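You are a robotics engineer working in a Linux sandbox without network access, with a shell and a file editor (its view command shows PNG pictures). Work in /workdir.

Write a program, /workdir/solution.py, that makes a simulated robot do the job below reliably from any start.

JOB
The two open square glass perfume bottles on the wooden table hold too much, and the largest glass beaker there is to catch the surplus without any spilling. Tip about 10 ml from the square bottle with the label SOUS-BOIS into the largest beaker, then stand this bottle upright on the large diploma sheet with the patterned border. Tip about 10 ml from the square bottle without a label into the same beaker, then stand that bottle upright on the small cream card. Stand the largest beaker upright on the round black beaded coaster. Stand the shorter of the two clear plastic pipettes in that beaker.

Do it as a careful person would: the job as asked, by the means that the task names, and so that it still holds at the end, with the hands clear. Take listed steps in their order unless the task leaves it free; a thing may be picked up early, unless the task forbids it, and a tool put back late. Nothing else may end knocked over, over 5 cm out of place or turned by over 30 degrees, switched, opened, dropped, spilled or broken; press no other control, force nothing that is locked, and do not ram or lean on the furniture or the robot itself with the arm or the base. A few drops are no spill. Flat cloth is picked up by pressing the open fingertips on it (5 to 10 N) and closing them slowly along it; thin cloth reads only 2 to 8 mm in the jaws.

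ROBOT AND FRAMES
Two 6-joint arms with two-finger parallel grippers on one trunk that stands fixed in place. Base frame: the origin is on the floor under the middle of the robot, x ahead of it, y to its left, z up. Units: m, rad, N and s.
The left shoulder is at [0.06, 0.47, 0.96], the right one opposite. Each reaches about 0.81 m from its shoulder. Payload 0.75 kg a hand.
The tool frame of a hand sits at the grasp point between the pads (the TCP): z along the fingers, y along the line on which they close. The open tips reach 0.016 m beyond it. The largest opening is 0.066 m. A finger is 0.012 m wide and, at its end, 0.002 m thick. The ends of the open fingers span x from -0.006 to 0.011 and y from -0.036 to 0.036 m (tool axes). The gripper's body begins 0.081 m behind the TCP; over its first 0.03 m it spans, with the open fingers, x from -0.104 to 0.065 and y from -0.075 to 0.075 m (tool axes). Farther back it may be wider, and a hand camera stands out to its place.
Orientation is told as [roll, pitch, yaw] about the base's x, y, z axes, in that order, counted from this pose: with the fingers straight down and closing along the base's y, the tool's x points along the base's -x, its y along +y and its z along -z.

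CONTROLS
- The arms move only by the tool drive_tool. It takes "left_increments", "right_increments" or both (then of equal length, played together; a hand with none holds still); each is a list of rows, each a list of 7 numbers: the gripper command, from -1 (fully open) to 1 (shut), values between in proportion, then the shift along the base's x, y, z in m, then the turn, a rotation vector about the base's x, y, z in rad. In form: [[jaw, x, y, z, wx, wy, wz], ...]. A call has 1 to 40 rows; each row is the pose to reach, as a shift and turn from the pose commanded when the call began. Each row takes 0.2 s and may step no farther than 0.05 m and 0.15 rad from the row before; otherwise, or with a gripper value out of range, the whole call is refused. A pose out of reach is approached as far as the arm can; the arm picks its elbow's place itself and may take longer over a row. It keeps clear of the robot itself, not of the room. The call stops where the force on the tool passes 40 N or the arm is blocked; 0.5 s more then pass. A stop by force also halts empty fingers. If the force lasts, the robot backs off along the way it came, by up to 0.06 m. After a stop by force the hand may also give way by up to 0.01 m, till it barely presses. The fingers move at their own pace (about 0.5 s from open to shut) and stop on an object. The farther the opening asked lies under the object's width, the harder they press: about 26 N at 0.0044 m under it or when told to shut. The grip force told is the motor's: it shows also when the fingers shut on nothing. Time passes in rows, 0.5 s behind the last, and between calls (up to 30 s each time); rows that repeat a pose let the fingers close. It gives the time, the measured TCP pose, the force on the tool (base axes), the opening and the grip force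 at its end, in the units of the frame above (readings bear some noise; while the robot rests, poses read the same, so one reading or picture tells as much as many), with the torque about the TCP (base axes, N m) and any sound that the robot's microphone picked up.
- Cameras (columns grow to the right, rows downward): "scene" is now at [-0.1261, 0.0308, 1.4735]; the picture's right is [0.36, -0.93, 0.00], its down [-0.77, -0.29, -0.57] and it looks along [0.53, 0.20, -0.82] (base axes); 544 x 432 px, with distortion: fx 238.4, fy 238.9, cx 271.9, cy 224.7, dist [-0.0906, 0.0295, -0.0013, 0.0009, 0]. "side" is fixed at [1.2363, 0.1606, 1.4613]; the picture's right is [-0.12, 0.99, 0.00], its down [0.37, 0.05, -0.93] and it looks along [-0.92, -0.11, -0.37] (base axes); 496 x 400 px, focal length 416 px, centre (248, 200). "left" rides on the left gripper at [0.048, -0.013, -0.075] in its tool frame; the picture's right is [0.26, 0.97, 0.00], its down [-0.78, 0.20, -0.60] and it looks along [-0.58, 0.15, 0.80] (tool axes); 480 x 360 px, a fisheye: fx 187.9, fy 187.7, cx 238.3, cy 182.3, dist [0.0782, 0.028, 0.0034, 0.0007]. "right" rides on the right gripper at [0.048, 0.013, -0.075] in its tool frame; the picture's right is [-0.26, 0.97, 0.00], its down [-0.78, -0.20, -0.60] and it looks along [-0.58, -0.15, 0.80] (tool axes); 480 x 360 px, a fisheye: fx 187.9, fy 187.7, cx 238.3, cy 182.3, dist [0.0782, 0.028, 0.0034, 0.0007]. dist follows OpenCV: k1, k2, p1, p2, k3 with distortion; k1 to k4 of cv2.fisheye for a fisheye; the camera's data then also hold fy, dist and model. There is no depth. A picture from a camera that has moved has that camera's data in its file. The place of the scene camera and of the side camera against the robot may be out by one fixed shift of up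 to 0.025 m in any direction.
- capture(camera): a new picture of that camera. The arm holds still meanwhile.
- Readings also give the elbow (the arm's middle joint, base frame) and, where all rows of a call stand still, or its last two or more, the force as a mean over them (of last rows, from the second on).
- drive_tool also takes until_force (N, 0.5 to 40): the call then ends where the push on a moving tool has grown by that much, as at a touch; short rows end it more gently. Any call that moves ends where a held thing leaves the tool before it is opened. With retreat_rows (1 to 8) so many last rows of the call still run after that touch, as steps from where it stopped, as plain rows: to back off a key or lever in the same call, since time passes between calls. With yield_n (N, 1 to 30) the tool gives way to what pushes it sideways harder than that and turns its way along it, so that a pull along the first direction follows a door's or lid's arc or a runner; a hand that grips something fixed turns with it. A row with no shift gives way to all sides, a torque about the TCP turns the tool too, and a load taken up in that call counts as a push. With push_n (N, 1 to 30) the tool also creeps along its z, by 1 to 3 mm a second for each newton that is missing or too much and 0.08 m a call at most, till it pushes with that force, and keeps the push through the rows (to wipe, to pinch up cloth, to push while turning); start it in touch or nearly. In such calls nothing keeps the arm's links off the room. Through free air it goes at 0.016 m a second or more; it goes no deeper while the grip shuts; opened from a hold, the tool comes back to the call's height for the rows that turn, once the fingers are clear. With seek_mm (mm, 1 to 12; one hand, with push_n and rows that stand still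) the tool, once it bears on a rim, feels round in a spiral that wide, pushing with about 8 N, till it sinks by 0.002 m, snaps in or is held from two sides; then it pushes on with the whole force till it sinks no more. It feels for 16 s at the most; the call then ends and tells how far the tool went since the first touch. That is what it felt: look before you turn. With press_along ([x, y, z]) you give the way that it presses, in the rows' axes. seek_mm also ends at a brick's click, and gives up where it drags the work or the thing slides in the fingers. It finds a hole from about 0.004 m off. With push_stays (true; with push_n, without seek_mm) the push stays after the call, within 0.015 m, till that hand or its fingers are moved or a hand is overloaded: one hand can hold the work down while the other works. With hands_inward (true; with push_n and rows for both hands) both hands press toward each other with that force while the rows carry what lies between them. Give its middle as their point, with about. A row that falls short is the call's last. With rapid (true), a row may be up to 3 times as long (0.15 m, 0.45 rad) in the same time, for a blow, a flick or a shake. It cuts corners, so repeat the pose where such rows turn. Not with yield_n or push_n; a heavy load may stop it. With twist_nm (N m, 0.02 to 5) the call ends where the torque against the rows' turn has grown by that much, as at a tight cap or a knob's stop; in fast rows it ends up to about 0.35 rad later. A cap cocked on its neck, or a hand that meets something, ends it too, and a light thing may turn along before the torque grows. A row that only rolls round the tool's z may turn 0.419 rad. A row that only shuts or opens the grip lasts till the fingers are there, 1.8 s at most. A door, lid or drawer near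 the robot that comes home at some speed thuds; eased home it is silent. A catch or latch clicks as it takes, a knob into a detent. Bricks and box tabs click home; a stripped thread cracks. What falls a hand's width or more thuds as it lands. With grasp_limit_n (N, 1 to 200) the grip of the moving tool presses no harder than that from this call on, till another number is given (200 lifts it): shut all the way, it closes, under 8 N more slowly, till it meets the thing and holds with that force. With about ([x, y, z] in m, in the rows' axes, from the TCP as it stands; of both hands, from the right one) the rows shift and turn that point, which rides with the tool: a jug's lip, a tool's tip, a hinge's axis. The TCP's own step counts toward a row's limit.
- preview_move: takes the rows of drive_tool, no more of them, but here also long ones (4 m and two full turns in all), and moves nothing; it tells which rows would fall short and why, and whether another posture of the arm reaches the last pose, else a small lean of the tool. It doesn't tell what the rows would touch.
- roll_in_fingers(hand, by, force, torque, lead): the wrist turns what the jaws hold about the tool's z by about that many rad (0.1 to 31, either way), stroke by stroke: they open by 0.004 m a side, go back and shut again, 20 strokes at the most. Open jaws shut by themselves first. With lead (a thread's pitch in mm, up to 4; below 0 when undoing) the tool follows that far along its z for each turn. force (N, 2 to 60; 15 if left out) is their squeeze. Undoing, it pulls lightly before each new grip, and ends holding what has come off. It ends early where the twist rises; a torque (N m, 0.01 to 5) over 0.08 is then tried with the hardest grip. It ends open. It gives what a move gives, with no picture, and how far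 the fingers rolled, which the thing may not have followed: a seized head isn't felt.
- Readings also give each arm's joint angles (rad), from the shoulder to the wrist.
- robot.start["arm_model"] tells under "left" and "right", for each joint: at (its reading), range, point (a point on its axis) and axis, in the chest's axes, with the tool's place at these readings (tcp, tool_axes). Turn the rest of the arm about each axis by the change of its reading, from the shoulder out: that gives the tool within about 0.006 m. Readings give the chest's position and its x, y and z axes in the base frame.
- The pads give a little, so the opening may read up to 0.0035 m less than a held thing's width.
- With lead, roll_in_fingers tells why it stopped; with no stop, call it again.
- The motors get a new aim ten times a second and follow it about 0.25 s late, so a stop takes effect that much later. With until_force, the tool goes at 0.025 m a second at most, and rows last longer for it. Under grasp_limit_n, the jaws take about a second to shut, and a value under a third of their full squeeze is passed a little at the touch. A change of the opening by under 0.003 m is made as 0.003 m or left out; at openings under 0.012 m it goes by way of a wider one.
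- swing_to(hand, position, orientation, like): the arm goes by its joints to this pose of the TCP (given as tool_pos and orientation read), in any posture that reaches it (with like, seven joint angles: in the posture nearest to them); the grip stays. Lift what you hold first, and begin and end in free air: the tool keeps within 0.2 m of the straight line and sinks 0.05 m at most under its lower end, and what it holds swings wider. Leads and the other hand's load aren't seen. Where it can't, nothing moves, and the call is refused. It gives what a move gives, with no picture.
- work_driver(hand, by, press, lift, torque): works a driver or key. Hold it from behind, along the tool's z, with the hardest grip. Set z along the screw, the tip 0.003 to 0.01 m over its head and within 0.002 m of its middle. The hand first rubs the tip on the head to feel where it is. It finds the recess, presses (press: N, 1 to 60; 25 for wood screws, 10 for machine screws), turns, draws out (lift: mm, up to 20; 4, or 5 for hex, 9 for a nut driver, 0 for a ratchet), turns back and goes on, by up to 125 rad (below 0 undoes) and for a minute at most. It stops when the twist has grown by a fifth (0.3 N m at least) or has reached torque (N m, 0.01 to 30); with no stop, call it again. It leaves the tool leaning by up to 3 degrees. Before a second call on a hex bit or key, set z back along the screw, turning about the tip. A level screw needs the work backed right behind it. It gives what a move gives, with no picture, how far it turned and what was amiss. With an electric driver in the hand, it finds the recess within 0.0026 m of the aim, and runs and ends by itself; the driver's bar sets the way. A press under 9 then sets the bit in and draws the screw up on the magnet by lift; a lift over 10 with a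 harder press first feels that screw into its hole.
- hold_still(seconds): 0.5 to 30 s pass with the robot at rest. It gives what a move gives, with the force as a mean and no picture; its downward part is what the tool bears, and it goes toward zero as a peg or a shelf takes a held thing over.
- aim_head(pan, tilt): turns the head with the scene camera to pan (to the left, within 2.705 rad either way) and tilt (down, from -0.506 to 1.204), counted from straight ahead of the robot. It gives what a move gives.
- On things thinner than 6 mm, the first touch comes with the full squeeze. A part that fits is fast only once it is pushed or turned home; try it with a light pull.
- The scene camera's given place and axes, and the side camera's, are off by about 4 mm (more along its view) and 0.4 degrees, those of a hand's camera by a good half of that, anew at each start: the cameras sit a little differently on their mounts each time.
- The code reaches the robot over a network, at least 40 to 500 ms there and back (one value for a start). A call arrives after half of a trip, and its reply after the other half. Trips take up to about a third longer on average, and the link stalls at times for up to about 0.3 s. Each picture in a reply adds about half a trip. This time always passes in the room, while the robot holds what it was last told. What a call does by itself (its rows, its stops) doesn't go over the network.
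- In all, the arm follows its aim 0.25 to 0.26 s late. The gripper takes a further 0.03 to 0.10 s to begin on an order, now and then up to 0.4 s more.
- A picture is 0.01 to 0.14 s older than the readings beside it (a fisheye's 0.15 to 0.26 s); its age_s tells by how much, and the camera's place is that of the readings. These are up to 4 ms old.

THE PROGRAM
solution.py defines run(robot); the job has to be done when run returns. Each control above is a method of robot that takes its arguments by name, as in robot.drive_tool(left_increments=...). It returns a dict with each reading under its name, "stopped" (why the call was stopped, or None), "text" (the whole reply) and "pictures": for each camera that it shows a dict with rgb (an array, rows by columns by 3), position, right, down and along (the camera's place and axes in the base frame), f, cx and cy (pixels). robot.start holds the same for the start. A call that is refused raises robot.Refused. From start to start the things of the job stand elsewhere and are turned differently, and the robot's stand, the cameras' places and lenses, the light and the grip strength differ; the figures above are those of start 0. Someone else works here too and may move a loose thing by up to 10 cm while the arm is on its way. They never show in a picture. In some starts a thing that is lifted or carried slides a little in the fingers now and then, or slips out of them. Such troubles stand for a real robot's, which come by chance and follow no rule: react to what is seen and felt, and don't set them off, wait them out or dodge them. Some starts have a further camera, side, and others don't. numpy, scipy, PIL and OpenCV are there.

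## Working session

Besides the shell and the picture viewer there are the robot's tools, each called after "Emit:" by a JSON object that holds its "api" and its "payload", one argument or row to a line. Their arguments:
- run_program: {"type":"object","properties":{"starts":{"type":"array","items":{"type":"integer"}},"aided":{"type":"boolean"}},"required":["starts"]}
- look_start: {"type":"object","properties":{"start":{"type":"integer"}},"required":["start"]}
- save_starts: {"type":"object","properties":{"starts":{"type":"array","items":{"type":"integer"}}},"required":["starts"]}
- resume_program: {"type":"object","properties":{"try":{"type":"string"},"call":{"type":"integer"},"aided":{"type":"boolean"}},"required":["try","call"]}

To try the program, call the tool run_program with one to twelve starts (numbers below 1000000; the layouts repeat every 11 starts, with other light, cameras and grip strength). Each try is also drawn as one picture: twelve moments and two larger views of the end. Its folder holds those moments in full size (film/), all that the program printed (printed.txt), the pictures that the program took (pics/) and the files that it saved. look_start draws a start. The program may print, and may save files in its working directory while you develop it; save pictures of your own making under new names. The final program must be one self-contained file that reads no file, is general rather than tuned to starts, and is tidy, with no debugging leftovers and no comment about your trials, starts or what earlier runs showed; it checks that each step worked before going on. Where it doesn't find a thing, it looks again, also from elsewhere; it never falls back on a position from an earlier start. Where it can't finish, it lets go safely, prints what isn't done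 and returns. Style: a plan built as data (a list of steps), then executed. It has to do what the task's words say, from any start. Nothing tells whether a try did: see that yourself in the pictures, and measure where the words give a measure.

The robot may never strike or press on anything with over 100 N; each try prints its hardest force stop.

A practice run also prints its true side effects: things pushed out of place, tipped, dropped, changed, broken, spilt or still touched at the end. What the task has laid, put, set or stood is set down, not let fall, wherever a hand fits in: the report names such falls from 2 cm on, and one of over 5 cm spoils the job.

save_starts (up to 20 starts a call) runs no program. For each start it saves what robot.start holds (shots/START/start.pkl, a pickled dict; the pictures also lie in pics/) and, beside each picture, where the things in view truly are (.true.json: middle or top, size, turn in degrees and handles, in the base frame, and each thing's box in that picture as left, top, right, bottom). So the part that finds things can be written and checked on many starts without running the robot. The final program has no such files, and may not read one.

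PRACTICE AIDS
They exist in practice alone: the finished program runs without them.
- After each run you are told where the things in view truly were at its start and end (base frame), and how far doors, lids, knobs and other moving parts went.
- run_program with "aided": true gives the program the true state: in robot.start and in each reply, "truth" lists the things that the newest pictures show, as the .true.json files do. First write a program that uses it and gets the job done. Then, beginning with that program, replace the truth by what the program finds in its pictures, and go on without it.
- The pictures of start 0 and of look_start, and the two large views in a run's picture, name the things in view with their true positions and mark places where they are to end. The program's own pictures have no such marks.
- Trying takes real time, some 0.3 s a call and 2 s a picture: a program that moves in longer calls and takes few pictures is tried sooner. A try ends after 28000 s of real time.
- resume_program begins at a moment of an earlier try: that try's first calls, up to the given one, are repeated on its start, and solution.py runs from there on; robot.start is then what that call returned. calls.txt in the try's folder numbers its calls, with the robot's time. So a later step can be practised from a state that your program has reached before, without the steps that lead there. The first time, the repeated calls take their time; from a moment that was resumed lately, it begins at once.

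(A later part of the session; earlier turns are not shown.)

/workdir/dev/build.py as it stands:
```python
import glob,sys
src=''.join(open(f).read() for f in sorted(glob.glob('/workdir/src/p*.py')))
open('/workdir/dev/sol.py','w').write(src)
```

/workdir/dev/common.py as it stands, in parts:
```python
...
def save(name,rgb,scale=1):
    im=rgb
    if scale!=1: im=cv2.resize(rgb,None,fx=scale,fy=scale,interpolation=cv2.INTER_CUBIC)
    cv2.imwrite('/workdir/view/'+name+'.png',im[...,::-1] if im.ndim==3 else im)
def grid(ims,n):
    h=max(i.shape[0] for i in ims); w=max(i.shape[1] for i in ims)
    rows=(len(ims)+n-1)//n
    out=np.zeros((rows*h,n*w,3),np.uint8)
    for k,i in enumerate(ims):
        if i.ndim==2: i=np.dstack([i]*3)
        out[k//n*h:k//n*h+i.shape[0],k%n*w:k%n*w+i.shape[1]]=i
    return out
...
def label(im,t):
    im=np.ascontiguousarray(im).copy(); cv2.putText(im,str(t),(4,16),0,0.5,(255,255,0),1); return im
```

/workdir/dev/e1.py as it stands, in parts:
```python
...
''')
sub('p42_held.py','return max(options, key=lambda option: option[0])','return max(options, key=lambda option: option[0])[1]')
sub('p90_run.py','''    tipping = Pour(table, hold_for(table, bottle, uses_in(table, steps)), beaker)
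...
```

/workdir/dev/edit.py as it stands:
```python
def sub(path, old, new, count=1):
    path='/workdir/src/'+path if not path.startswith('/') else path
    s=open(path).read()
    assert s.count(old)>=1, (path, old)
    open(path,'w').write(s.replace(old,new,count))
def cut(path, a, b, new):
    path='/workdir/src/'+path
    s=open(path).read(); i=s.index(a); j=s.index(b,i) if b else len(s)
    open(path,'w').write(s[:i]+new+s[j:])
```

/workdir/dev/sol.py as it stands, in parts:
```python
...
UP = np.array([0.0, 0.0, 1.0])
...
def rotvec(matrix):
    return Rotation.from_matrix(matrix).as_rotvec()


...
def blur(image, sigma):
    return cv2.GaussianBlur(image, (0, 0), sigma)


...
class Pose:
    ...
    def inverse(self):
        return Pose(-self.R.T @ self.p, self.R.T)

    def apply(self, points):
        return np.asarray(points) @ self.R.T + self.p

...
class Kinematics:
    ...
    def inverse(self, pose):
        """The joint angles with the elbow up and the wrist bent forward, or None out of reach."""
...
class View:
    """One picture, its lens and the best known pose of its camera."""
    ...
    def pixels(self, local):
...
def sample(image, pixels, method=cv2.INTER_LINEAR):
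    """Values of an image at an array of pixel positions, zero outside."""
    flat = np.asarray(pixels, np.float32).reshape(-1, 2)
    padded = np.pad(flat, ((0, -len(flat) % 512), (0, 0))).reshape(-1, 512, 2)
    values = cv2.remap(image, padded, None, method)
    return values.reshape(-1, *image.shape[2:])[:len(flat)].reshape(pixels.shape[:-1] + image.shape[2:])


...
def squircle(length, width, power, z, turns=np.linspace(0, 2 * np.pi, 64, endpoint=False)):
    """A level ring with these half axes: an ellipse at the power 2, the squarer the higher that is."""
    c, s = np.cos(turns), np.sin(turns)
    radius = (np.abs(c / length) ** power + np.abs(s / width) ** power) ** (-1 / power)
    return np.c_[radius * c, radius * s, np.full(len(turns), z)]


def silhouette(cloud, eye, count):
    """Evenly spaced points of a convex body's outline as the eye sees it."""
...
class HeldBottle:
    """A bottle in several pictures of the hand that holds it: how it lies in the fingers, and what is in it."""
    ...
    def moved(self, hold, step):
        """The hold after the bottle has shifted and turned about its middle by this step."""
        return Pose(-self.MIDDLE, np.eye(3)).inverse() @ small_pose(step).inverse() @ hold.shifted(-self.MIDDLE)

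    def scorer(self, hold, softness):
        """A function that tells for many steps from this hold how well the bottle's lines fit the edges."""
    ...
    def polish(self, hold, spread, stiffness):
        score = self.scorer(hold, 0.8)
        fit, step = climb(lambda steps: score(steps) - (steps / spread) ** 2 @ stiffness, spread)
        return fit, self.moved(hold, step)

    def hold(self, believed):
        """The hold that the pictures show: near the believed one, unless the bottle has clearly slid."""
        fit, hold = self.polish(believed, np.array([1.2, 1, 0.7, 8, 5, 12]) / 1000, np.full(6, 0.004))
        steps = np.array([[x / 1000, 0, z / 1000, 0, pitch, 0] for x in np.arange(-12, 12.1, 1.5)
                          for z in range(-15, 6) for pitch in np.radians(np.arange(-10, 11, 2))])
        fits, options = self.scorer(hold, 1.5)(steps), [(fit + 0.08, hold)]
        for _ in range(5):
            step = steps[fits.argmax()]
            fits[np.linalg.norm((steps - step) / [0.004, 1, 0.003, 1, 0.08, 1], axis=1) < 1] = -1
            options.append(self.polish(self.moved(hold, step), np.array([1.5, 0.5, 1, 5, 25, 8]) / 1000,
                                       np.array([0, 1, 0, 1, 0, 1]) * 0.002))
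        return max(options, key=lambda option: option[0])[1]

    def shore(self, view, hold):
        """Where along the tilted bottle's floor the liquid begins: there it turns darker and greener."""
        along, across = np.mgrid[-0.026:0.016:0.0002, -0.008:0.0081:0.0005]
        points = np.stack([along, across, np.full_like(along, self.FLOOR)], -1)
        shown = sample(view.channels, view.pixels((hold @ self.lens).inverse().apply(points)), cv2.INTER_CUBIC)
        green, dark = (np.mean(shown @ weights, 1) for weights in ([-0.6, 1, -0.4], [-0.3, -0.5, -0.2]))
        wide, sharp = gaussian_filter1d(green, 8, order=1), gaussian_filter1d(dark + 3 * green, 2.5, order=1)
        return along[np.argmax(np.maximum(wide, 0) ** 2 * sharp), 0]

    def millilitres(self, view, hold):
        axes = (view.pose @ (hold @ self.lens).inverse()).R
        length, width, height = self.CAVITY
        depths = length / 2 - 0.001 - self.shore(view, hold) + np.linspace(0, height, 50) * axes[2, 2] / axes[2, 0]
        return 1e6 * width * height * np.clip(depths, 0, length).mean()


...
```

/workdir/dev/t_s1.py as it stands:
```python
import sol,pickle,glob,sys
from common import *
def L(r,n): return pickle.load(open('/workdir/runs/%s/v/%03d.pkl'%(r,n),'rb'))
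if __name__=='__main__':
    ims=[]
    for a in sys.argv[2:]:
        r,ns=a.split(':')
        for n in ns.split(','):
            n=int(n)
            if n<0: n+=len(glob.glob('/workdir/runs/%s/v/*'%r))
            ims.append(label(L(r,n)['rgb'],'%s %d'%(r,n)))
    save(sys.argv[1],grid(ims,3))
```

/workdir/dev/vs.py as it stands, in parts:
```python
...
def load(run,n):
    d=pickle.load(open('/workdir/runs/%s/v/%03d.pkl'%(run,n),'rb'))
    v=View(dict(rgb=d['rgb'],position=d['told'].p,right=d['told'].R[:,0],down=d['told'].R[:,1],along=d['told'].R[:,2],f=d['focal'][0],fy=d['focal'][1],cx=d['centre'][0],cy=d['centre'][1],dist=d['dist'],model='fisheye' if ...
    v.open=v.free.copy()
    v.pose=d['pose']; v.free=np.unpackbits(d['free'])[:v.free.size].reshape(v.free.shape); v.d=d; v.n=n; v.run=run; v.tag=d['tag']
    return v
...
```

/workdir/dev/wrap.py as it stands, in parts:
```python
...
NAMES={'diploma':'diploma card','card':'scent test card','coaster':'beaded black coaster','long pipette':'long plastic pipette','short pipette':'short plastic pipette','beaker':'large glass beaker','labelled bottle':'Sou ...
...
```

View /workdir/view/s1.png

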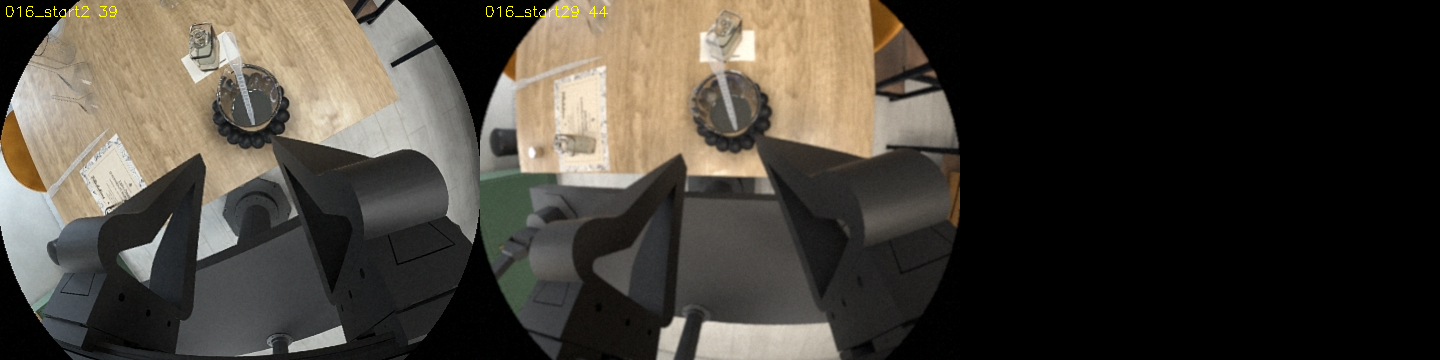

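```bash
cd /workdir/dev; python t_s1.py s1 016_start31:2,3,4,6,7,8; cat > t_h6.py <<'EOF'
import sol,pickle,glob,sys,time
from sol import *
from common import *
np.set_printoptions(precision=2,suppress=True,linewidth=200)
def mk(d):
    v=View.__new__(View); v.rgb=d['rgb']; v.pose=d['pose']; v.focal=d['focal']; v.centre=d['centre']; v.dist=d['dist']; v.fisheye=d['fisheye']
    v.channels=np.log(v.rgb.astype(np.float32)+8); v.light=v.channels.mean(-1); v.pale=v.channels[...,2]-v.channels[...,0]
    v.free=np.unpackbits(d['free'])[:v.light.size].reshape(v.light.shape); return v
def triplets(pat):
    for r in sorted(glob.glob('/workdir/runs/'+pat)):
        ds=[pickle.load(open(f,'rb')) for f in sorted(glob.glob(r+'/v/*.pkl'))]
        g=[(i,d) for i,d in enumerate(ds) if d['tag']=='gauge']
        for k in range(0,len(g)-2,3): yield r.split('/')[-1],g[k][0],[d for _,d in g[k:k+3]]
def diff(a,b):
    m=a@b.inverse(); c=0.0355*UP; return np.r_[(m.apply(c)-c)*1000,np.degrees(rotvec(m.R))]
if __name__=='__main__':
    rng=np.random.default_rng(int(sys.argv[2])); bad=0; n=0; t0=time.time(); fits=[]
    for r,i,ds in triplets(sys.argv[1]):
        B=HeldBottle([mk(d) for d in ds],ds[0]['lens']); h0=ds[0]['hold']
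        f,h=B.hold(h0); fits.append(f); e=diff(h0,h)
        if np.linalg.norm(e[:3])>4: print(r,i,'fit %.2f'%f,'slid',e,'ml',np.array([B.millilitres(v,h) for v in B.views]))
        a=rng.uniform(-0.3,1.8); m=rng.uniform(0.004,0.03); step=np.r_[m*np.sin(a),0,-m*np.cos(a),0,rng.normal()*0.08,0]
        f2,h2=B.hold(B.moved(h,-step)); e=diff(h,h2); n+=1
        if np.abs(e[:3]).max()>2.5 or abs(e[4])>1.5: bad+=1; print('   BAD',r,i,'step',step[[0,2]]*1000,np.degrees(step[4]).round(1),'fit %.2f vs %.2f'%(f2,f),e)
    print('bad',bad,'of',n,'t',(time.time()-t0)/n/2,'fits',np.sort(fits)[:8])
EOF
cat > e4.py <<'EOF'
from edit import sub,cut
cut('p42_held.py','    def hold(self, believed):','    def shore(','''    def search(self, hold):
        """The best fit and its hold among those that the bottle can slide to from this one."""
        steps = np.array([[x / 1000, 0, z / 1000, 0, pitch, 0] for x in np.arange(-15, 31, 1.5)
                          for z in range(-36, 9) for pitch in np.radians(np.arange(-14, 15, 2))])
        fits, options = self.scorer(hold, 1.5)(steps), []
        for _ in range(6):
            step = steps[fits.argmax()]
            fits[np.linalg.norm((steps - step) / [0.004, 1, 0.003, 1, 0.08, 1], axis=1) < 1] = -1
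            options.append(self.polish(self.moved(hold, step), np.array([1.5, 0.5, 1, 5, 25, 8]) / 1000,
                                       np.array([0, 1, 0, 1, 0, 1]) * 0.002))
        return max(options, key=lambda option: option[0])

    def hold(self, believed):
        """The fit and the hold that the pictures show: near the believed one, unless the bottle has clearly slid."""
        near = self.polish(believed, np.array([1.2, 1, 0.7, 8, 5, 12]) / 1000, np.full(6, 0.004))
        far = self.search(near[1])
        if far[0] < near[0] + 0.08:
            return near
        return max(far, self.search(far[1]), key=lambda option: option[0])

''')
EOF
python e4.py; python build.py; export OMP_NUM_THREADS=1 OPENBLAS_NUM_THREADS=1; (python t_h6.py '014_*' 0 > /tmp/h1.txt 2>&1 & python t_h6.py '016_*' 0 > /tmp/h2.txt 2>&1; wait); cat /tmp/h1.txt /tmp/h2.txt
```

```text
   BAD 014_start14 6 step [  8.23 -16.97] 6.9 fit 0.60 vs 0.60 [ 3.59 -0.04 -3.4   0.13  5.52 -0.11]
   BAD 014_start14 15 step [10.39 -7.46] 1.2 fit 0.55 vs 0.42 [38.08 -1.18 -6.14  0.01 18.83  0.57]
   BAD 014_start16 3 step [ 9.35 -7.14] -1.2 fit 0.59 vs 0.54 [ 0.3   0.21 -0.05  0.14  1.89  0.47]
   BAD 014_start16 7 step [  3.38 -28.29] 2.9 fit 0.58 vs 0.55 [ 0.5   0.15 -0.27 -0.01  1.79 -0.02]
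   BAD 014_start16 16 step [ -1.6  -20.29] 3.1 fit 0.60 vs 0.53 [ 0.39  0.31 -0.17 -0.07  1.63  1.08]
   BAD 014_start16 20 step [ 16.86 -23.37] 8.4 fit 0.58 vs 0.55 [ 0.44  0.21 -0.28 -0.2   1.59  0.26]
   BAD 014_start18 6 step [26.5  -9.37] 7.7 fit 0.63 vs 0.59 [ 1.29  0.09 -1.74 -0.03  4.82  0.3 ]
   BAD 014_start18 10 step [ -7.03 -25.5 ] -2.0 fit 0.62 vs 0.60 [ 1.35 -0.02 -1.73  0.22  4.89  0.11]
014_start19 19 fit 0.51 slid [ 7.69 -0.07 -5.33  0.03 -1.06  0.48] ml [30.05 29.72 29.16]
014_start20 2 fit 0.60 slid [ 0.06  0.5  -9.85 -0.31 -4.29  0.13] ml [33.36 32.56 32.22]
bad 8 of 45 t 2.4786067803700766 fits [0.41 0.42 0.46 0.47 0.48 0.48 0.49 0.49]
016_start2 18 fit 0.55 slid [ 1.79 -0.67 -6.41 -0.04 -2.34  0.12] ml [40.87 41.61 41.43]
016_start24 5 fit 0.53 slid [ 4.51 -0.71  1.3   0.41  0.38 -0.48] ml [31.9  31.81 31.98]
016_start24 22 fit 0.50 slid [ 4.29  0.03 -2.02  0.27  0.96  0.15] ml [27.18 26.68 27.25]
   BAD 016_start25 9 step [ -3.16 -25.45] 1.6 fit 0.66 vs 0.61 [ 1.54 -0.05 -1.86  0.18  4.82 -0.01]
   BAD 016_start25 13 step [  5.39 -26.24] 3.0 fit 0.65 vs 0.63 [ 1.59 -0.06 -1.92  0.37  4.88  0.  ]
   BAD 016_start25 36 step [ 9.8  -1.97] -3.0 fit 0.65 vs 0.62 [ 1.61 -0.04 -2.02  0.29  5.24 -0.06]
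   BAD 016_start25 40 step [ 4.79 -7.81] 8.0 fit 0.64 vs 0.61 [ 1.64 -0.04 -2.05  0.35  5.31 -0.01]
   BAD 016_start27 2 step [14.42 -3.23] -5.0 fit 0.61 vs 0.59 [ 0.62  0.17 -0.1  -0.22  2.17  0.24]
   BAD 016_start27 6 step [ 26.25 -10.4 ] 2.7 fit 0.61 vs 0.59 [ 0.67  0.11 -0.28  0.01  2.14 -0.06]
   BAD 016_start27 15 step [26.5  -9.37] 7.7 fit 0.60 vs 0.57 [ 0.52  0.09 -0.13 -0.25  2.02  0.26]
   BAD 016_start27 19 step [ -7.03 -25.5 ] -2.0 fit 0.59 vs 0.57 [ 1.03  0.1  -0.61 -0.    2.52  0.24]
   BAD 016_start29 6 step [5.04 0.43] 2.8 fit 0.62 vs 0.55 [-0.3   0.1   0.63 -0.22 -1.78 -0.11]
   BAD 016_start29 10 step [ 3.96 -2.6 ] -2.7 fit 0.63 vs 0.59 [13.56 -0.96  1.48  0.03  3.54  0.45]
016_start30 6 fit 0.52 slid [ 5.92 -0.09 -3.34 -0.02 -0.8   0.3 ] ml [23.17 23.01 23.49]
016_start31 2 fit 0.65 slid [  2.18   1.31 -28.45   0.81   2.09  -0.86] ml [33.85 32.57 31.5 ]
016_start31 6 fit 0.63 slid [ 5.59 -0.08 -9.52  0.56  6.22  0.1 ] ml [14.79 14.28 13.69]
016_start31 19 fit 0.53 slid [ 3.61  0.08 -2.17  0.31 -0.47  0.62] ml [24.45 24.44 24.25]
016_start32 6 fit 0.52 slid [ 9.57 -0.21 -4.54 -0.1   0.09  0.65] ml [23.1  23.2  23.24]
016_start32 24 fit 0.55 slid [ 5.43  0.13 -2.52  0.07  0.48  0.46] ml [29.05 28.79 28.18]
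bad 10 of 51 t 2.5464636134166345 fits [0.42 0.42 0.42 0.43 0.44 0.45 0.46 0.47]
```

View /workdir/view/s1.png

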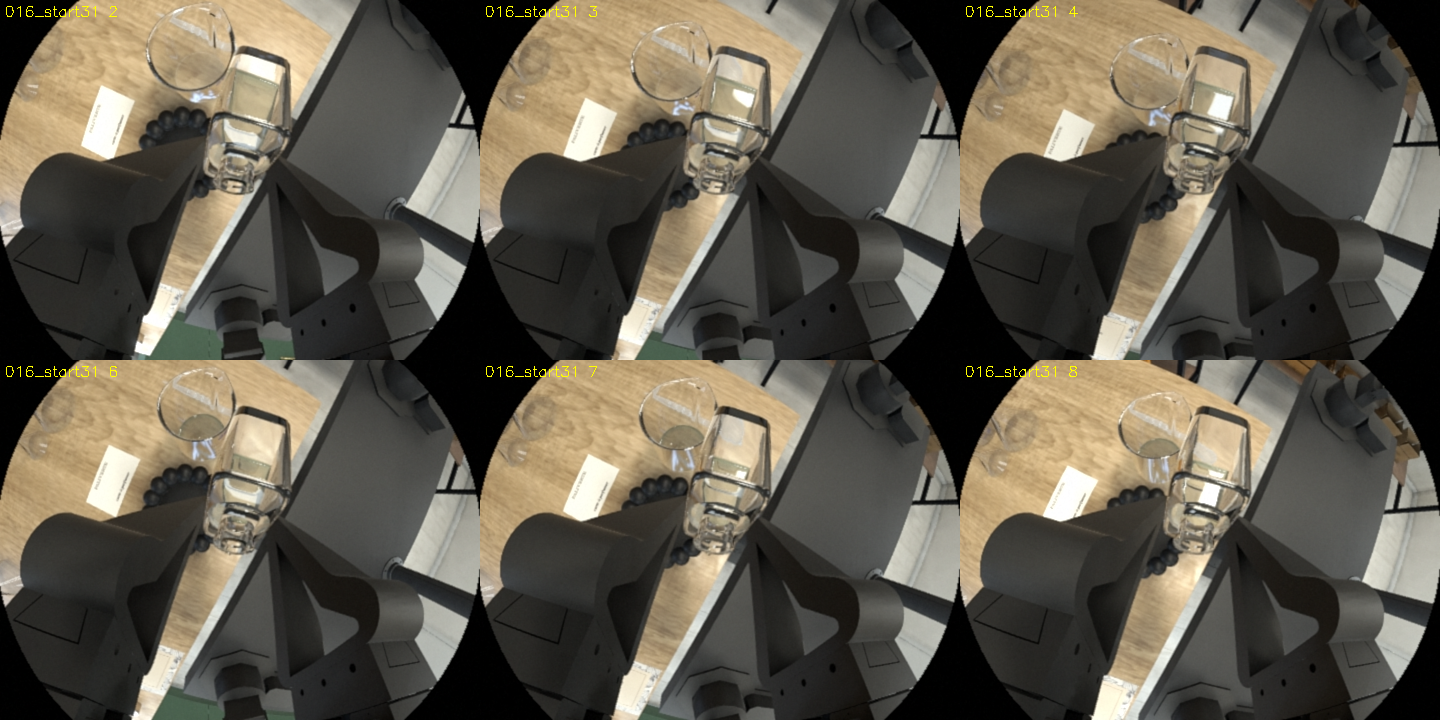

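```bash
cd /workdir/dev; cat > t_h7.py <<'EOF'
from t_h6 import *
from wrap import NAMES
data=[]
for r,i,ds in triplets('01[46]_*'):
    h0=ds[0]['hold']; err=[]
    for d in ds:
        t=d['truth'].get(NAMES[d['load']]); P=d['tool']@h0.inverse()
        if t: err.append(t['tilt']-np.degrees(np.arccos(P.R[2,2])))
    B=HeldBottle([mk(d) for d in ds],ds[0]['lens'])
    fn,hn=B.polish(h0, np.array([1.2, 1, 0.7, 8, 5, 12]) / 1000, np.full(6, 0.004)); ff,hf=B.search(hn)
    pitch=np.degrees(np.arctan2(-h0.R[2,2],-h0.R[2,0]))
    data.append(dict(r=r,i=i,edges=B.edges,view=mk(ds[1]),lens=ds[0]['lens'],h0=h0,hn=hn,hf=hf,fn=fn,ff=ff,pitch=pitch,true=np.mean(err)))
    v=data[-1]['view']; del v.channels,v.light,v.pale
pickle.dump(data,open('cache/h7.pkl','wb'))
for d in sorted(data,key=lambda d:d['pitch']): print('%s %2d pitch %.0f true %+.1f near %.2f far %.2f'%(d['r'][2:].replace('_start','/'),d['i'],d['pitch'],d['true'],d['fn'],d['ff']),diff(d['h0'],d['hf'])[[0,2,4]].round(1))
EOF
export OMP_NUM_THREADS=1 OPENBLAS_NUM_THREADS=1; python t_h7.py
```

```text
6/25  9 pitch 35 true +0.1 near 0.61 far 0.66 [ 1.3 -0.6  4.7]
4/18  6 pitch 35 true +0.1 near 0.59 far 0.62 [-2.7 -0.2 -0.9]
4/14  2 pitch 35 true -0.2 near 0.56 far 0.62 [ 0.9  2.4 -1.2]
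6/25 13 pitch 35 true +0.1 near 0.63 far 0.65 [ 1.5 -1.8  4.7]
6/25 27 pitch 35 true +0.2 near 0.59 far 0.62 [ 1.2  1.1 -1.2]
4/18 10 pitch 35 true +0.2 near 0.60 far 0.62 [ 1.3 -1.7  4.8]
4/14  6 pitch 35 true +0.1 near 0.60 far 0.61 [ 0.1  0.4 -1.1]
6/29  6 pitch 35 true +0.2 near 0.55 far 0.62 [-0.5  2.5 -1.9]
6/29 10 pitch 35 true -0.1 near 0.59 far 0.62 [13.5  1.7  3.2]
6/25 36 pitch 35 true +0.1 near 0.62 far 0.64 [ 1.7 -2.   5.1]
4/18 19 pitch 35 true +0.0 near 0.60 far 0.63 [ 0.6  0.5 -1.3]
6/25 40 pitch 35 true +0.2 near 0.61 far 0.64 [ 1.6 -2.   5.2]
4/18 23 pitch 35 true +0.6 near 0.61 far 0.62 [ 0.1  0.2 -0.9]
6/23 32 pitch 40 true -1.1 near 0.44 far 0.48 [ 1.9 -0.4 -1.6]
6/23 36 pitch 40 true -0.8 near 0.46 far 0.48 [ 0.1  0.1 -1.3]
4/14 15 pitch 40 true +0.2 near 0.42 far 0.49 [19.4 -1.5  7.9]
4/14 19 pitch 40 true +0.1 near 0.47 far 0.47 [ 0.1  0.3 -0.6]
4/17 15 pitch 45 true +0.2 near 0.49 far 0.50 [ 0.5  1.2 -0.3]
6/28 13 pitch 45 true +0.2 near 0.49 far 0.50 [ 0.1  0.2 -0.1]
4/17 19 pitch 45 true +0.2 near 0.50 far 0.50 [-0.   0.1 -0.2]
4/17  2 pitch 45 true -0.1 near 0.41 far 0.48 [ 3.1  1.5 -0.5]
6/29 27 pitch 45 true +0.2 near 0.49 far 0.49 [-0.2  0.2 -0.4]
6/29 23 pitch 45 true -0.0 near 0.47 far 0.51 [-0.3  1.8 -0. ]
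6/28  9 pitch 45 true +0.1 near 0.45 far 0.49 [ 1.6  1.9 -0. ]
6/28 22 pitch 45 true +0.1 near 0.48 far 0.55 [ 3.   1.8 -0.1]
4/17  6 pitch 45 true +0.2 near 0.48 far 0.48 [ 0.2  0.1 -0.2]
6/28 26 pitch 45 true +0.2 near 0.54 far 0.54 [ 0.1  0.2 -0.3]
4/13 22 pitch 49 true -0.5 near 0.50 far 0.51 [ 0.  -0.   0.7]
4/13 18 pitch 50 true +0.1 near 0.50 far 0.53 [-0.3  0.7  1.1]
6/24 18 pitch 50 true +0.0 near 0.42 far 0.48 [3.5 1.1 0.8]
6/24 22 pitch 50 true +0.2 near 0.39 far 0.50 [ 4.3 -2.   1. ]
4/12  6 pitch 50 true +0.2 near 0.49 far 0.49 [-0.  -0.   0.1]
4/12  2 pitch 50 true +0.1 near 0.46 far 0.48 [-1.3  0.8  1.3]
6/23  6 pitch 50 true +0.2 near 0.47 far 0.48 [-0.   0.1  0.9]
6/2 18 pitch 50 true -3.0 near 0.20 far 0.55 [ 1.8 -6.4 -2.3]
6/23  2 pitch 50 true +0.3 near 0.42 far 0.47 [0.9 1.7 1.3]
6/2 22 pitch 52 true -0.5 near 0.52 far 0.52 [ 0.  -0.1  0.2]
6/2  9 pitch 55 true -0.4 near 0.43 far 0.43 [-0.1  0.1 -0.2]
6/2  5 pitch 55 true +0.1 near 0.42 far 0.42 [ 0.2  0.7 -0.1]
6/24  9 pitch 55 true -0.1 near 0.52 far 0.56 [ 3.  -0.7  0.2]
4/13  9 pitch 55 true -0.2 near 0.54 far 0.54 [-0.1  0.  -0.2]
4/13  5 pitch 55 true +0.0 near 0.50 far 0.52 [-0.1  0.9 -0.1]
6/24  5 pitch 55 true -0.0 near 0.43 far 0.53 [4.4 1.4 0.1]
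4/11 15 pitch 55 true -0.1 near 0.50 far 0.51 [-0.7  0.2 -0.1]
4/11  2 pitch 55 true -0.1 near 0.51 far 0.52 [-1.5 -0.1 -0.5]
4/11 19 pitch 55 true -0.1 near 0.52 far 0.52 [ 0.  -0.  -0.1]
4/11  6 pitch 55 true -0.1 near 0.55 far 0.55 [-0.2  0.1 -0.4]
4/12 27 pitch 59 true +0.1 near 0.55 far 0.56 [ 0.2 -0.1  0.5]
4/21  6 pitch 59 true -0.6 near 0.53 far 0.53 [ 0.2 -0.3  0.4]
4/15  6 pitch 59 true -1.3 near 0.57 far 0.58 [-0.3  0.2 -0.1]
4/15 23 pitch 60 true +0.1 near 0.52 far 0.53 [ 0.2 -0.2  0.8]
4/15 10 pitch 60 true -1.3 near 0.57 far 0.57 [ 0.  -0.1 -0. ]
4/12 23 pitch 60 true +0.0 near 0.54 far 0.55 [0.9 0.6 0.7]
6/30  6 pitch 60 true -1.7 near 0.30 far 0.51 [ 5.9 -3.3 -0.8]
4/20 19 pitch 60 true -0.0 near 0.52 far 0.53 [ 0.2 -0.2  0.8]
6/31 19 pitch 60 true -1.0 near 0.38 far 0.53 [ 3.6 -2.2 -0.5]
4/15  2 pitch 60 true -1.3 near 0.51 far 0.55 [-2.5  1.   0.3]
4/21  2 pitch 60 true -0.0 near 0.53 far 0.54 [-0.   0.9  0.5]
4/19 19 pitch 60 true -2.1 near 0.18 far 0.50 [ 7.8 -5.3 -0.9]
4/21 19 pitch 60 true +0.0 near 0.53 far 0.54 [ 0.3 -0.2  0.7]
6/31  2 pitch 60 true -0.2 near 0.07 far 0.64 [  2.1 -28.4   2. ]
4/15 19 pitch 60 true +0.3 near 0.50 far 0.52 [-1.6  0.2  0.9]
6/32 24 pitch 60 true +0.0 near 0.39 far 0.55 [ 5.4 -2.5  0.5]
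4/20  2 pitch 60 true -5.1 near 0.24 far 0.60 [ 0.1 -9.8 -4.3]
6/30  2 pitch 60 true -0.1 near 0.51 far 0.53 [-1.1  0.6  1.1]
6/30 19 pitch 60 true -0.1 near 0.50 far 0.51 [-0.   0.1  1. ]
6/32  6 pitch 60 true -1.0 near 0.20 far 0.52 [ 9.6 -4.5  0.1]
4/20 15 pitch 60 true -0.0 near 0.52 far 0.54 [-1.2  0.2  1.1]
4/19 15 pitch 60 true -0.0 near 0.51 far 0.53 [1.3 1.  0.6]
4/19  6 pitch 60 true -1.0 near 0.54 far 0.55 [ 0.8 -1.1  0.4]
6/26 19 pitch 60 true -1.6 near 0.54 far 0.54 [ 0.1 -0.2  0.2]
6/22 28 pitch 60 true -0.0 near 0.54 far 0.55 [ 0.2 -0.2  0.5]
6/31 15 pitch 60 true +0.3 near 0.55 far 0.57 [-0.3  0.   0.8]
4/19  2 pitch 60 true -0.9 near 0.48 far 0.54 [ 0.5 -2.2  0.3]
4/21 15 pitch 60 true +0.0 near 0.51 far 0.54 [0.5 0.6 1.1]
6/32  2 pitch 60 true +0.1 near 0.51 far 0.56 [-2.6  1.6  0.4]
6/26 15 pitch 60 true -1.3 near 0.56 far 0.56 [ 0.1 -0.1  0.4]
6/32 20 pitch 60 true +0.1 near 0.52 far 0.54 [1.3 0.3 0.8]
6/30 15 pitch 60 true -0.1 near 0.50 far 0.52 [-0.3  0.8  1.3]
6/26 11 pitch 60 true -1.3 near 0.53 far 0.53 [-0.2  0.2  0.6]
6/22 24 pitch 60 true +0.0 near 0.52 far 0.55 [0.6 0.8 0.8]
6/22 15 pitch 60 true -0.3 near 0.57 far 0.57 [ 0.2 -0.1  0.4]
6/26  2 pitch 60 true -0.1 near 0.48 far 0.50 [-1.8 -0.7  0.7]
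6/22 11 pitch 60 true -0.0 near 0.57 far 0.58 [1.2 0.2 0.2]
4/20  6 pitch 64 true -1.0 near 0.60 far 0.60 [-0.2  0.  -0.3]
6/31  6 pitch 64 true +4.0 near 0.36 far 0.62 [ 5.6 -9.5  6.3]
6/26 39 pitch 65 true -1.0 near 0.50 far 0.51 [ 0.3 -0.2  1. ]
6/26 35 pitch 65 true -0.8 near 0.50 far 0.53 [ 0.1 -0.2  1.2]
4/16 20 pitch 70 true -0.3 near 0.55 far 0.58 [ 0.4 -0.2  1.7]
4/16  7 pitch 70 true +0.1 near 0.55 far 0.58 [ 0.3 -0.1  1.9]
6/27 15 pitch 70 true +0.2 near 0.57 far 0.60 [-0.9  0.4  1.9]
6/27 19 pitch 70 true -0.1 near 0.57 far 0.59 [ 0.8 -0.6  2.6]
4/16 16 pitch 70 true -0.1 near 0.53 far 0.59 [1.9 0.7 1.9]
4/16  3 pitch 70 true -0.1 near 0.54 far 0.59 [-1.7  0.9  1.9]
6/27  6 pitch 70 true +0.2 near 0.59 far 0.60 [ 0.6 -0.2  2.1]
6/27  2 pitch 70 true -0.1 near 0.59 far 0.61 [0.4 0.4 2.4]
```

```bash
cd /workdir/dev; cat > t_h8.py <<'EOF'
from t_h6 import *
data=pickle.load(open('cache/h7.pkl','rb'))
def lines(B,hold,lens):
    eye=hold@lens; return [silhouette(B.BODY,eye,110),silhouette(B.COLLAR,eye,44),*B.CREASES],eye
ims=[]
for key in ('014_start14',15),('016_start25',9),('016_start29',10),('016_start27',19):
    d=[d for d in data if (d['r'],d['i'])==key][0]; v=d['view']; k=3
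    e=np.uint8(np.clip(np.linalg.norm(d['edges'],axis=-1)*255,0,255)); e=np.dstack([e]*3)
    def crop(im): return cv2.resize(im[0:260,160:340],None,fx=k,fy=k,interpolation=cv2.INTER_CUBIC)
    a,b=crop(v.rgb),crop(e)
    for h,c in (d['hn'],(0,255,0)),(d['hf'],(255,0,0)):
        ls,eye=lines(HeldBottle,h,d['lens'])
        for p in v.pixels(eye.inverse().apply(np.concatenate(ls))): cv2.circle(b,tuple(int(x) for x in (p-[160,0]+0.5)*k),2,c,-1)
    ims+=[label(a,key),b]
save('h8',grid(ims,4),0.85)
EOF
python t_h8.py
```

```text
(no output)
```

View /workdir/view/h8.png

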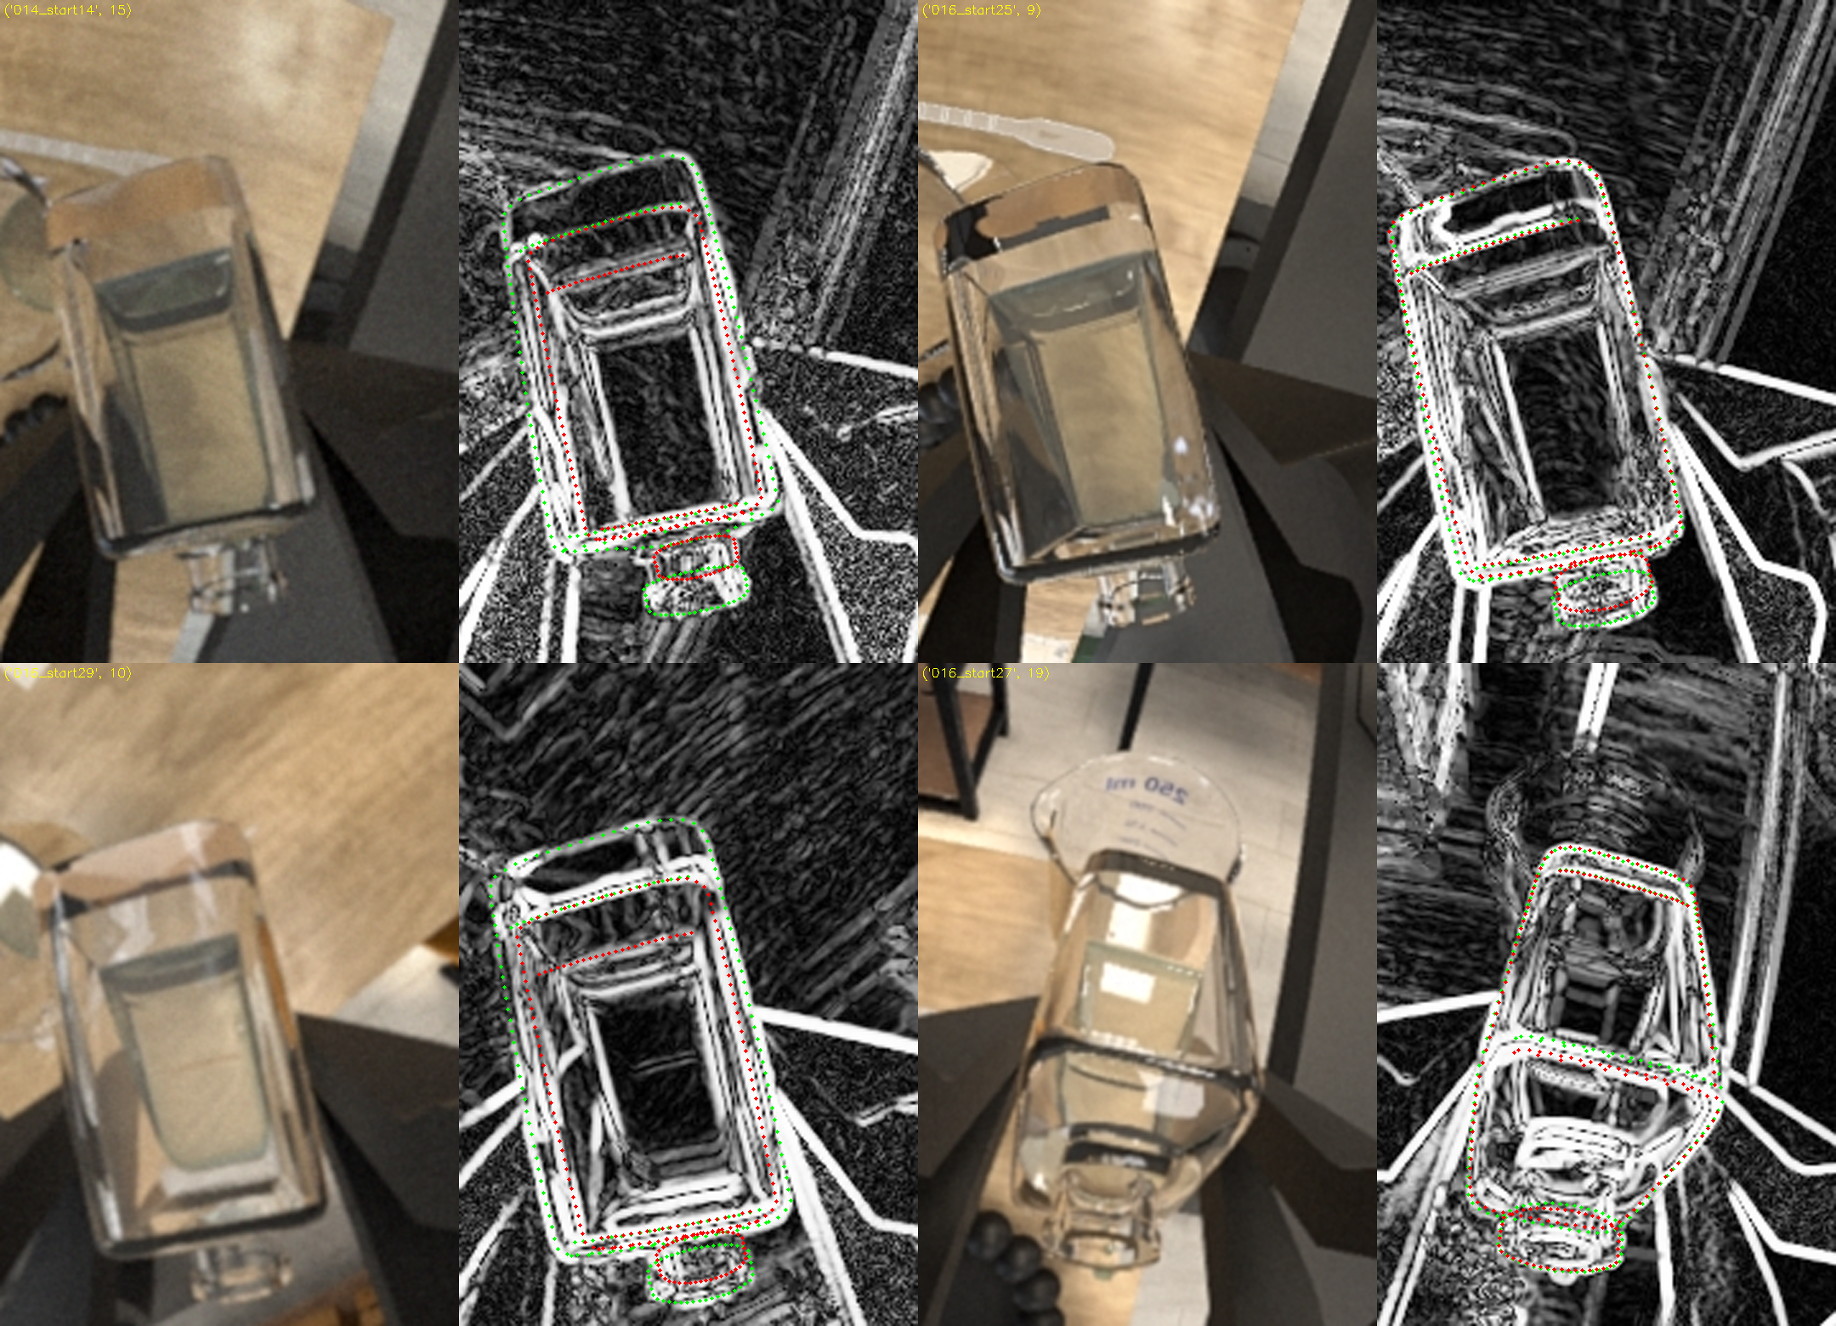

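```bash
cd /workdir/dev; cat > t_h9.py <<'EOF'
from t_h6 import *
data=pickle.load(open('cache/h7.pkl','rb'))
slid={('016_start2',18),('016_start24',22),('016_start24',9),('016_start30',6),('016_start31',19),('014_start19',19),('016_start31',2),('016_start32',24),('014_start20',2),('016_start32',6),('016_start31',6),('014_start19',2),('016_start24',5),('016_start24',18)}
P0=dict(L=28.5,W=17.2,top=55.6,cr=9.6,c0=66.9,c1=71,f=9.5,fi=0.5,s0=53.7,s0i=1,s1=55.2,s1i=0,halo=0,g=(2,4),wc=1,wf=1,ws0=1,ws1=1)
class HB(HeldBottle):
    def __init__(s,d,P): s.views=[d['view']]; s.lens=d['lens']; s.edges=d['edges']; s.P=P; s.bl={}
    def lines(s,eye):
        P={k:np.array(v)/1000 for k,v in s.P.items()}; L,W=P['L'],P['W']
        body=np.concatenate([squircle(L-i,W-i,7,z) for i,z in ((0.0007,0),(0,0.0007),(0,P['top']-0.001),(0.001,P['top']))]+[squircle(0.009,0.009,2,0.0588)])
        collar=np.concatenate([squircle(P['cr'],P['cr'],2,z) for z in (P['c0'],P['c1'])])
        cre=[squircle(L-i,W-i,7,z,np.pi+np.linspace(-0.43,0.43,n)) for i,z,n in ((P['fi'],P['f'],24),(P['s0i'],P['s0'],20),(P['s1i'],P['s1'],10))]
        out=list(zip([silhouette(body,eye,110),silhouette(collar,eye,44),*cre],[1]+[s.P[k] for k in ('wc','wf','ws0','ws1')]))
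        if s.P['halo']:
            whole=np.r_[body,collar]-s.MIDDLE
            for g in s.P['g']: out.append((silhouette(s.MIDDLE+whole*(1+g/np.array([28.5,17.2,35.5])),eye,50),-s.P['halo']))
        return out
    def scorer(s,hold,softness):
        if softness not in s.bl: s.bl[softness]=blur(s.edges,softness)
        eye,pixels,edges=hold@s.lens,s.views[0].pixels,s.bl[softness]
        ls=s.lines(eye); w=np.concatenate([np.full(len(l),k) for l,k in ls]); lines=[l for l,_ in ls]
        along=np.concatenate([np.gradient(pixels(eye.inverse().apply(line))@[1,1j]) for line in lines])
        wanted,points=-(along/np.abs(along))**2*w/w[w>0].sum(),np.concatenate(lines)-s.MIDDLE
        def score(steps):
            places=points@Rotation.from_rotvec(-steps[:,3:]).as_matrix()+s.MIDDLE+steps[:,None,:3]
            shown=sample(edges,pixels(np.float32(eye.inverse().apply(places))))
            return shown[...,0]@wanted.real+shown[...,1]@wanted.imag
        return score
def evaluate(P,sel):
    rows=[]
    for d in sel:
        B=HB(d,P); ref=d['hf'] if (d['r'],d['i']) in slid else d['hn']
        fn,hn=B.polish(ref,np.array([1.2,1,0.7,8,0.5,12])/1000,np.array([0,0,0,0,0.004,0])); ff,hf=B.search(hn)
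        rows.append([d['pitch'],fn,ff,*diff(hn,hf)[[0,2,4]]])
    return np.array(rows)
def show(P,rows):
    print({k:v for k,v in P.items() if v!=P0[k]})
    for lo,hi in (30,42),(42,53),(53,63),(63,80):
        m=rows[(rows[:,0]>lo)&(rows[:,0]<=hi)]
        print('  ',lo,len(m),'fit min %.2f'%m[:,1].min(),'gain max %.3f'%(m[:,2]-m[:,1]).max(),'dx max %.1f'%np.abs(m[:,3]).max(),'pitch',np.sort(m[:,5].round(1))[np.linspace(0,len(m)-1,7).astype(int)],flush=True)
if __name__=='__main__':
    sel=[d for n,d in enumerate(data) if d['pitch']<42 or d['pitch']>63 or n%3==0]
    for v in sys.argv[1:]:
        P=dict(P0,**eval('dict(%s)'%v)); show(P,evaluate(P,sel))
EOF
export OMP_NUM_THREADS=1 OPENBLAS_NUM_THREADS=1; (python t_h9.py 'halo=0' 'halo=0.5' > /tmp/h1.txt 2>&1 & python t_h9.py 'halo=1' 'halo=1,g=(1.5,3,4.5)' > /tmp/h2.txt 2>&1; wait); cat /tmp/h1.txt /tmp/h2.txt
```

```text
{}
   30 17 fit min 0.46 gain max 0.032 dx max 13.6 pitch [-1.8 -1.3 -0.9 -0.7 -0.4  4.9  5.5]
   42 5 fit min 0.48 gain max 0.006 dx max 0.1 pitch [-0.3 -0.3 -0.3 -0.1 -0.1  0.1  0.7]
   53 18 fit min 0.43 gain max 0.010 dx max 0.2 pitch [-0.3 -0.1  0.   0.   0.3  0.6  0.8]
   63 12 fit min 0.50 gain max 0.027 dx max 0.9 pitch [0.  0.1 0.9 1.6 1.9 2.1 2.6]
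{'halo': 0.5}
   30 17 fit min 0.45 gain max 0.029 dx max 1.6 pitch [-1.8 -1.4 -0.9 -0.8 -0.7  4.8  5.3]
   42 5 fit min 0.49 gain max 0.006 dx max 0.2 pitch [-0.3 -0.3 -0.3 -0.1 -0.1  0.1  0.7]
   53 18 fit min 0.43 gain max 0.013 dx max 0.2 pitch [-0.5 -0.1  0.  -0.   0.2  0.5  0.8]
   63 12 fit min 0.50 gain max 0.033 dx max 0.9 pitch [-0.   0.3  0.9  1.6  1.9  2.1  2.5]
{'halo': 1}
   30 17 fit min 0.45 gain max 0.032 dx max 0.2 pitch [-1.7 -1.5 -1.1 -0.9 -0.8 -0.6 -0.3]
   42 5 fit min 0.48 gain max 0.004 dx max 0.1 pitch [-0.4 -0.4 -0.3 -0.1 -0.1 -0.   0.7]
   53 18 fit min 0.44 gain max 0.014 dx max 0.2 pitch [-0.3 -0.1  0.  -0.   0.2  0.5  0.9]
   63 12 fit min 0.50 gain max 0.039 dx max 0.7 pitch [-0.   0.7  0.9  1.6  1.8  1.9  2.3]
{'halo': 1, 'g': (1.5, 3, 4.5)}
   30 17 fit min 0.44 gain max 0.034 dx max 1.2 pitch [-1.8 -1.3 -1.1 -0.8 -0.8 -0.7  4.5]
   42 5 fit min 0.46 gain max 0.011 dx max 0.1 pitch [-0.4 -0.4 -0.3 -0.1 -0.1  0.1  0.6]
   53 18 fit min 0.44 gain max 0.019 dx max 0.2 pitch [-0.4 -0.2 -0.1  0.   0.3  0.5  0.8]
   63 12 fit min 0.49 gain max 0.034 dx max 0.7 pitch [-0.2  0.   0.9  1.6  1.8  1.8  2.3]
```

```bash
cd /workdir/dev; cat > t_h10.py <<'EOF'
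from t_h9 import *
P=dict(P0,halo=1); sel=[d for n,d in enumerate(data) if (d['r'],d['i']) not in slid and abs(d['true'])<0.7 and (d['pitch']<53 or d['pitch']>63 or n%2==0)]
Bs=[HB(d,P) for d in sel]; H=[d['hn'] for d in sel]; grp=np.digitize([d['pitch'] for d in sel],[42,53,63])
S=np.zeros((1,6))
for it in range(4):
    H=[B.polish(h,np.array([1.2,1,0.7,8,0.2,12])/1000,np.array([0,0,0,0,0.004,0]))[1] for B,h in zip(Bs,H)]
    for k in ['cr','c0','c1','fi','s0','s0i','s1','s1i','top']:
        base=P[k]; sc=[]
        for dv in (-0.6,-0.3,0,0.3,0.6):
            P[k]=base+dv; f=np.array([B.scorer(h,0.8)(S)[0] for B,h in zip(Bs,H)]); sc.append(np.mean([f[grp==g].mean() for g in range(4)]))
        P[k]=round(base+(np.argmax(sc)-2)*0.3,2)
    print(it,round(max(sc),3),P,flush=True)
sel=[d for n,d in enumerate(data) if d['pitch']<42 or d['pitch']>63 or n%3==0]
show(P,evaluate(P,sel))
EOF
export OMP_NUM_THREADS=1 OPENBLAS_NUM_THREADS=1; (python t_h10.py > /tmp/h1.txt 2>&1 & python t_h9.py 'halo=1,ws1=0' 'halo=1,ws0=0' > /tmp/h2.txt 2>&1; wait); cat /tmp/h1.txt /tmp/h2.txt
```

```text
0 0.544 {'L': 28.5, 'W': 17.2, 'top': np.float64(55.6), 'cr': np.float64(9.6), 'c0': np.float64(67.5), 'c1': np.float64(71.0), 'f': 9.5, 'fi': np.float64(0.5), 's0': np.float64(53.7), 's0i': np.float64(1.6), 's1': np.float64(55.2), 's1i': np.float64(-0.3), 'halo': 1, 'g': (2, 4), 'wc': 1, 'wf': 1, 'ws0': 1, 'ws1': 1}
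1 0.547 {'L': 28.5, 'W': 17.2, 'top': np.float64(55.6), 'cr': np.float64(9.6), 'c0': np.float64(67.8), 'c1': np.float64(71.0), 'f': 9.5, 'fi': np.float64(0.5), 's0': np.float64(53.7), 's0i': np.float64(2.2), 's1': np.float64(55.2), 's1i': np.float64(-0.3), 'halo': 1, 'g': (2, 4), 'wc': 1, 'wf': 1, 'ws0': 1, 'ws1': 1}
2 0.552 {'L': 28.5, 'W': 17.2, 'top': np.float64(55.6), 'cr': np.float64(9.6), 'c0': np.float64(67.8), 'c1': np.float64(71.0), 'f': 9.5, 'fi': np.float64(0.5), 's0': np.float64(54.3), 's0i': np.float64(2.8), 's1': np.float64(55.2), 's1i': np.float64(-0.3), 'halo': 1, 'g': (2, 4), 'wc': 1, 'wf': 1, 'ws0': 1, 'ws1': 1}
3 0.554 {'L': 28.5, 'W': 17.2, 'top': np.float64(55.6), 'cr': np.float64(9.6), 'c0': np.float64(67.8), 'c1': np.float64(71.0), 'f': 9.5, 'fi': np.float64(0.5), 's0': np.float64(54.3), 's0i': np.float64(2.8), 's1': np.float64(55.2), 's1i': np.float64(-0.3), 'halo': 1, 'g': (2, 4), 'wc': 1, 'wf': 1, 'ws0': 1, 'ws1': 1}
{'c0': np.float64(67.8), 's0': np.float64(54.3), 's0i': np.float64(2.8), 's1i': np.float64(-0.3), 'halo': 1}
   30 17 fit min 0.46 gain max 0.035 dx max 0.2 pitch [-1.7 -1.3 -1.  -0.9 -0.7 -0.4 -0.2]
   42 5 fit min 0.48 gain max 0.011 dx max 0.2 pitch [-1.3 -1.3 -0.8  0.5  0.5  0.7  2.3]
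   53 18 fit min 0.44 gain max 0.040 dx max 0.4 pitch [-2.1 -1.3 -0.7 -0.3 -0.1  0.2  0.5]
   63 12 fit min 0.51 gain max 0.074 dx max 0.6 pitch [-2.1 -1.2 -0.2  0.   0.1  0.2  0.4]
{'halo': 1, 'ws1': 0}
   30 17 fit min 0.45 gain max 0.032 dx max 0.2 pitch [-1.8 -1.6 -1.  -0.9 -0.8 -0.7 -0.2]
   42 5 fit min 0.48 gain max 0.004 dx max 0.1 pitch [-0.4 -0.4 -0.3  0.3  0.3  0.5  0.8]
   53 18 fit min 0.44 gain max 0.026 dx max 0.3 pitch [-0.4 -0.3 -0.   0.2  0.6  1.2  1.8]
   63 12 fit min 0.51 gain max 0.037 dx max 0.8 pitch [0.2 0.8 1.2 1.9 1.9 2.2 2.6]
{'halo': 1, 'ws0': 0}
   30 17 fit min 0.43 gain max 0.040 dx max 2.9 pitch [-1.9 -1.6 -1.1 -1.  -0.7 -0.3  4.8]
   42 5 fit min 0.47 gain max 0.010 dx max 0.1 pitch [-0.7 -0.7 -0.4 -0.3 -0.3 -0.2  0.5]
   53 18 fit min 0.44 gain max 0.012 dx max 0.6 pitch [-2.9 -1.3 -0.8 -0.5 -0.1  0.1  0.7]
   63 12 fit min 0.52 gain max 0.036 dx max 0.7 pitch [-2.5 -0.6  0.9  1.2  1.5  1.6  1.8]
```

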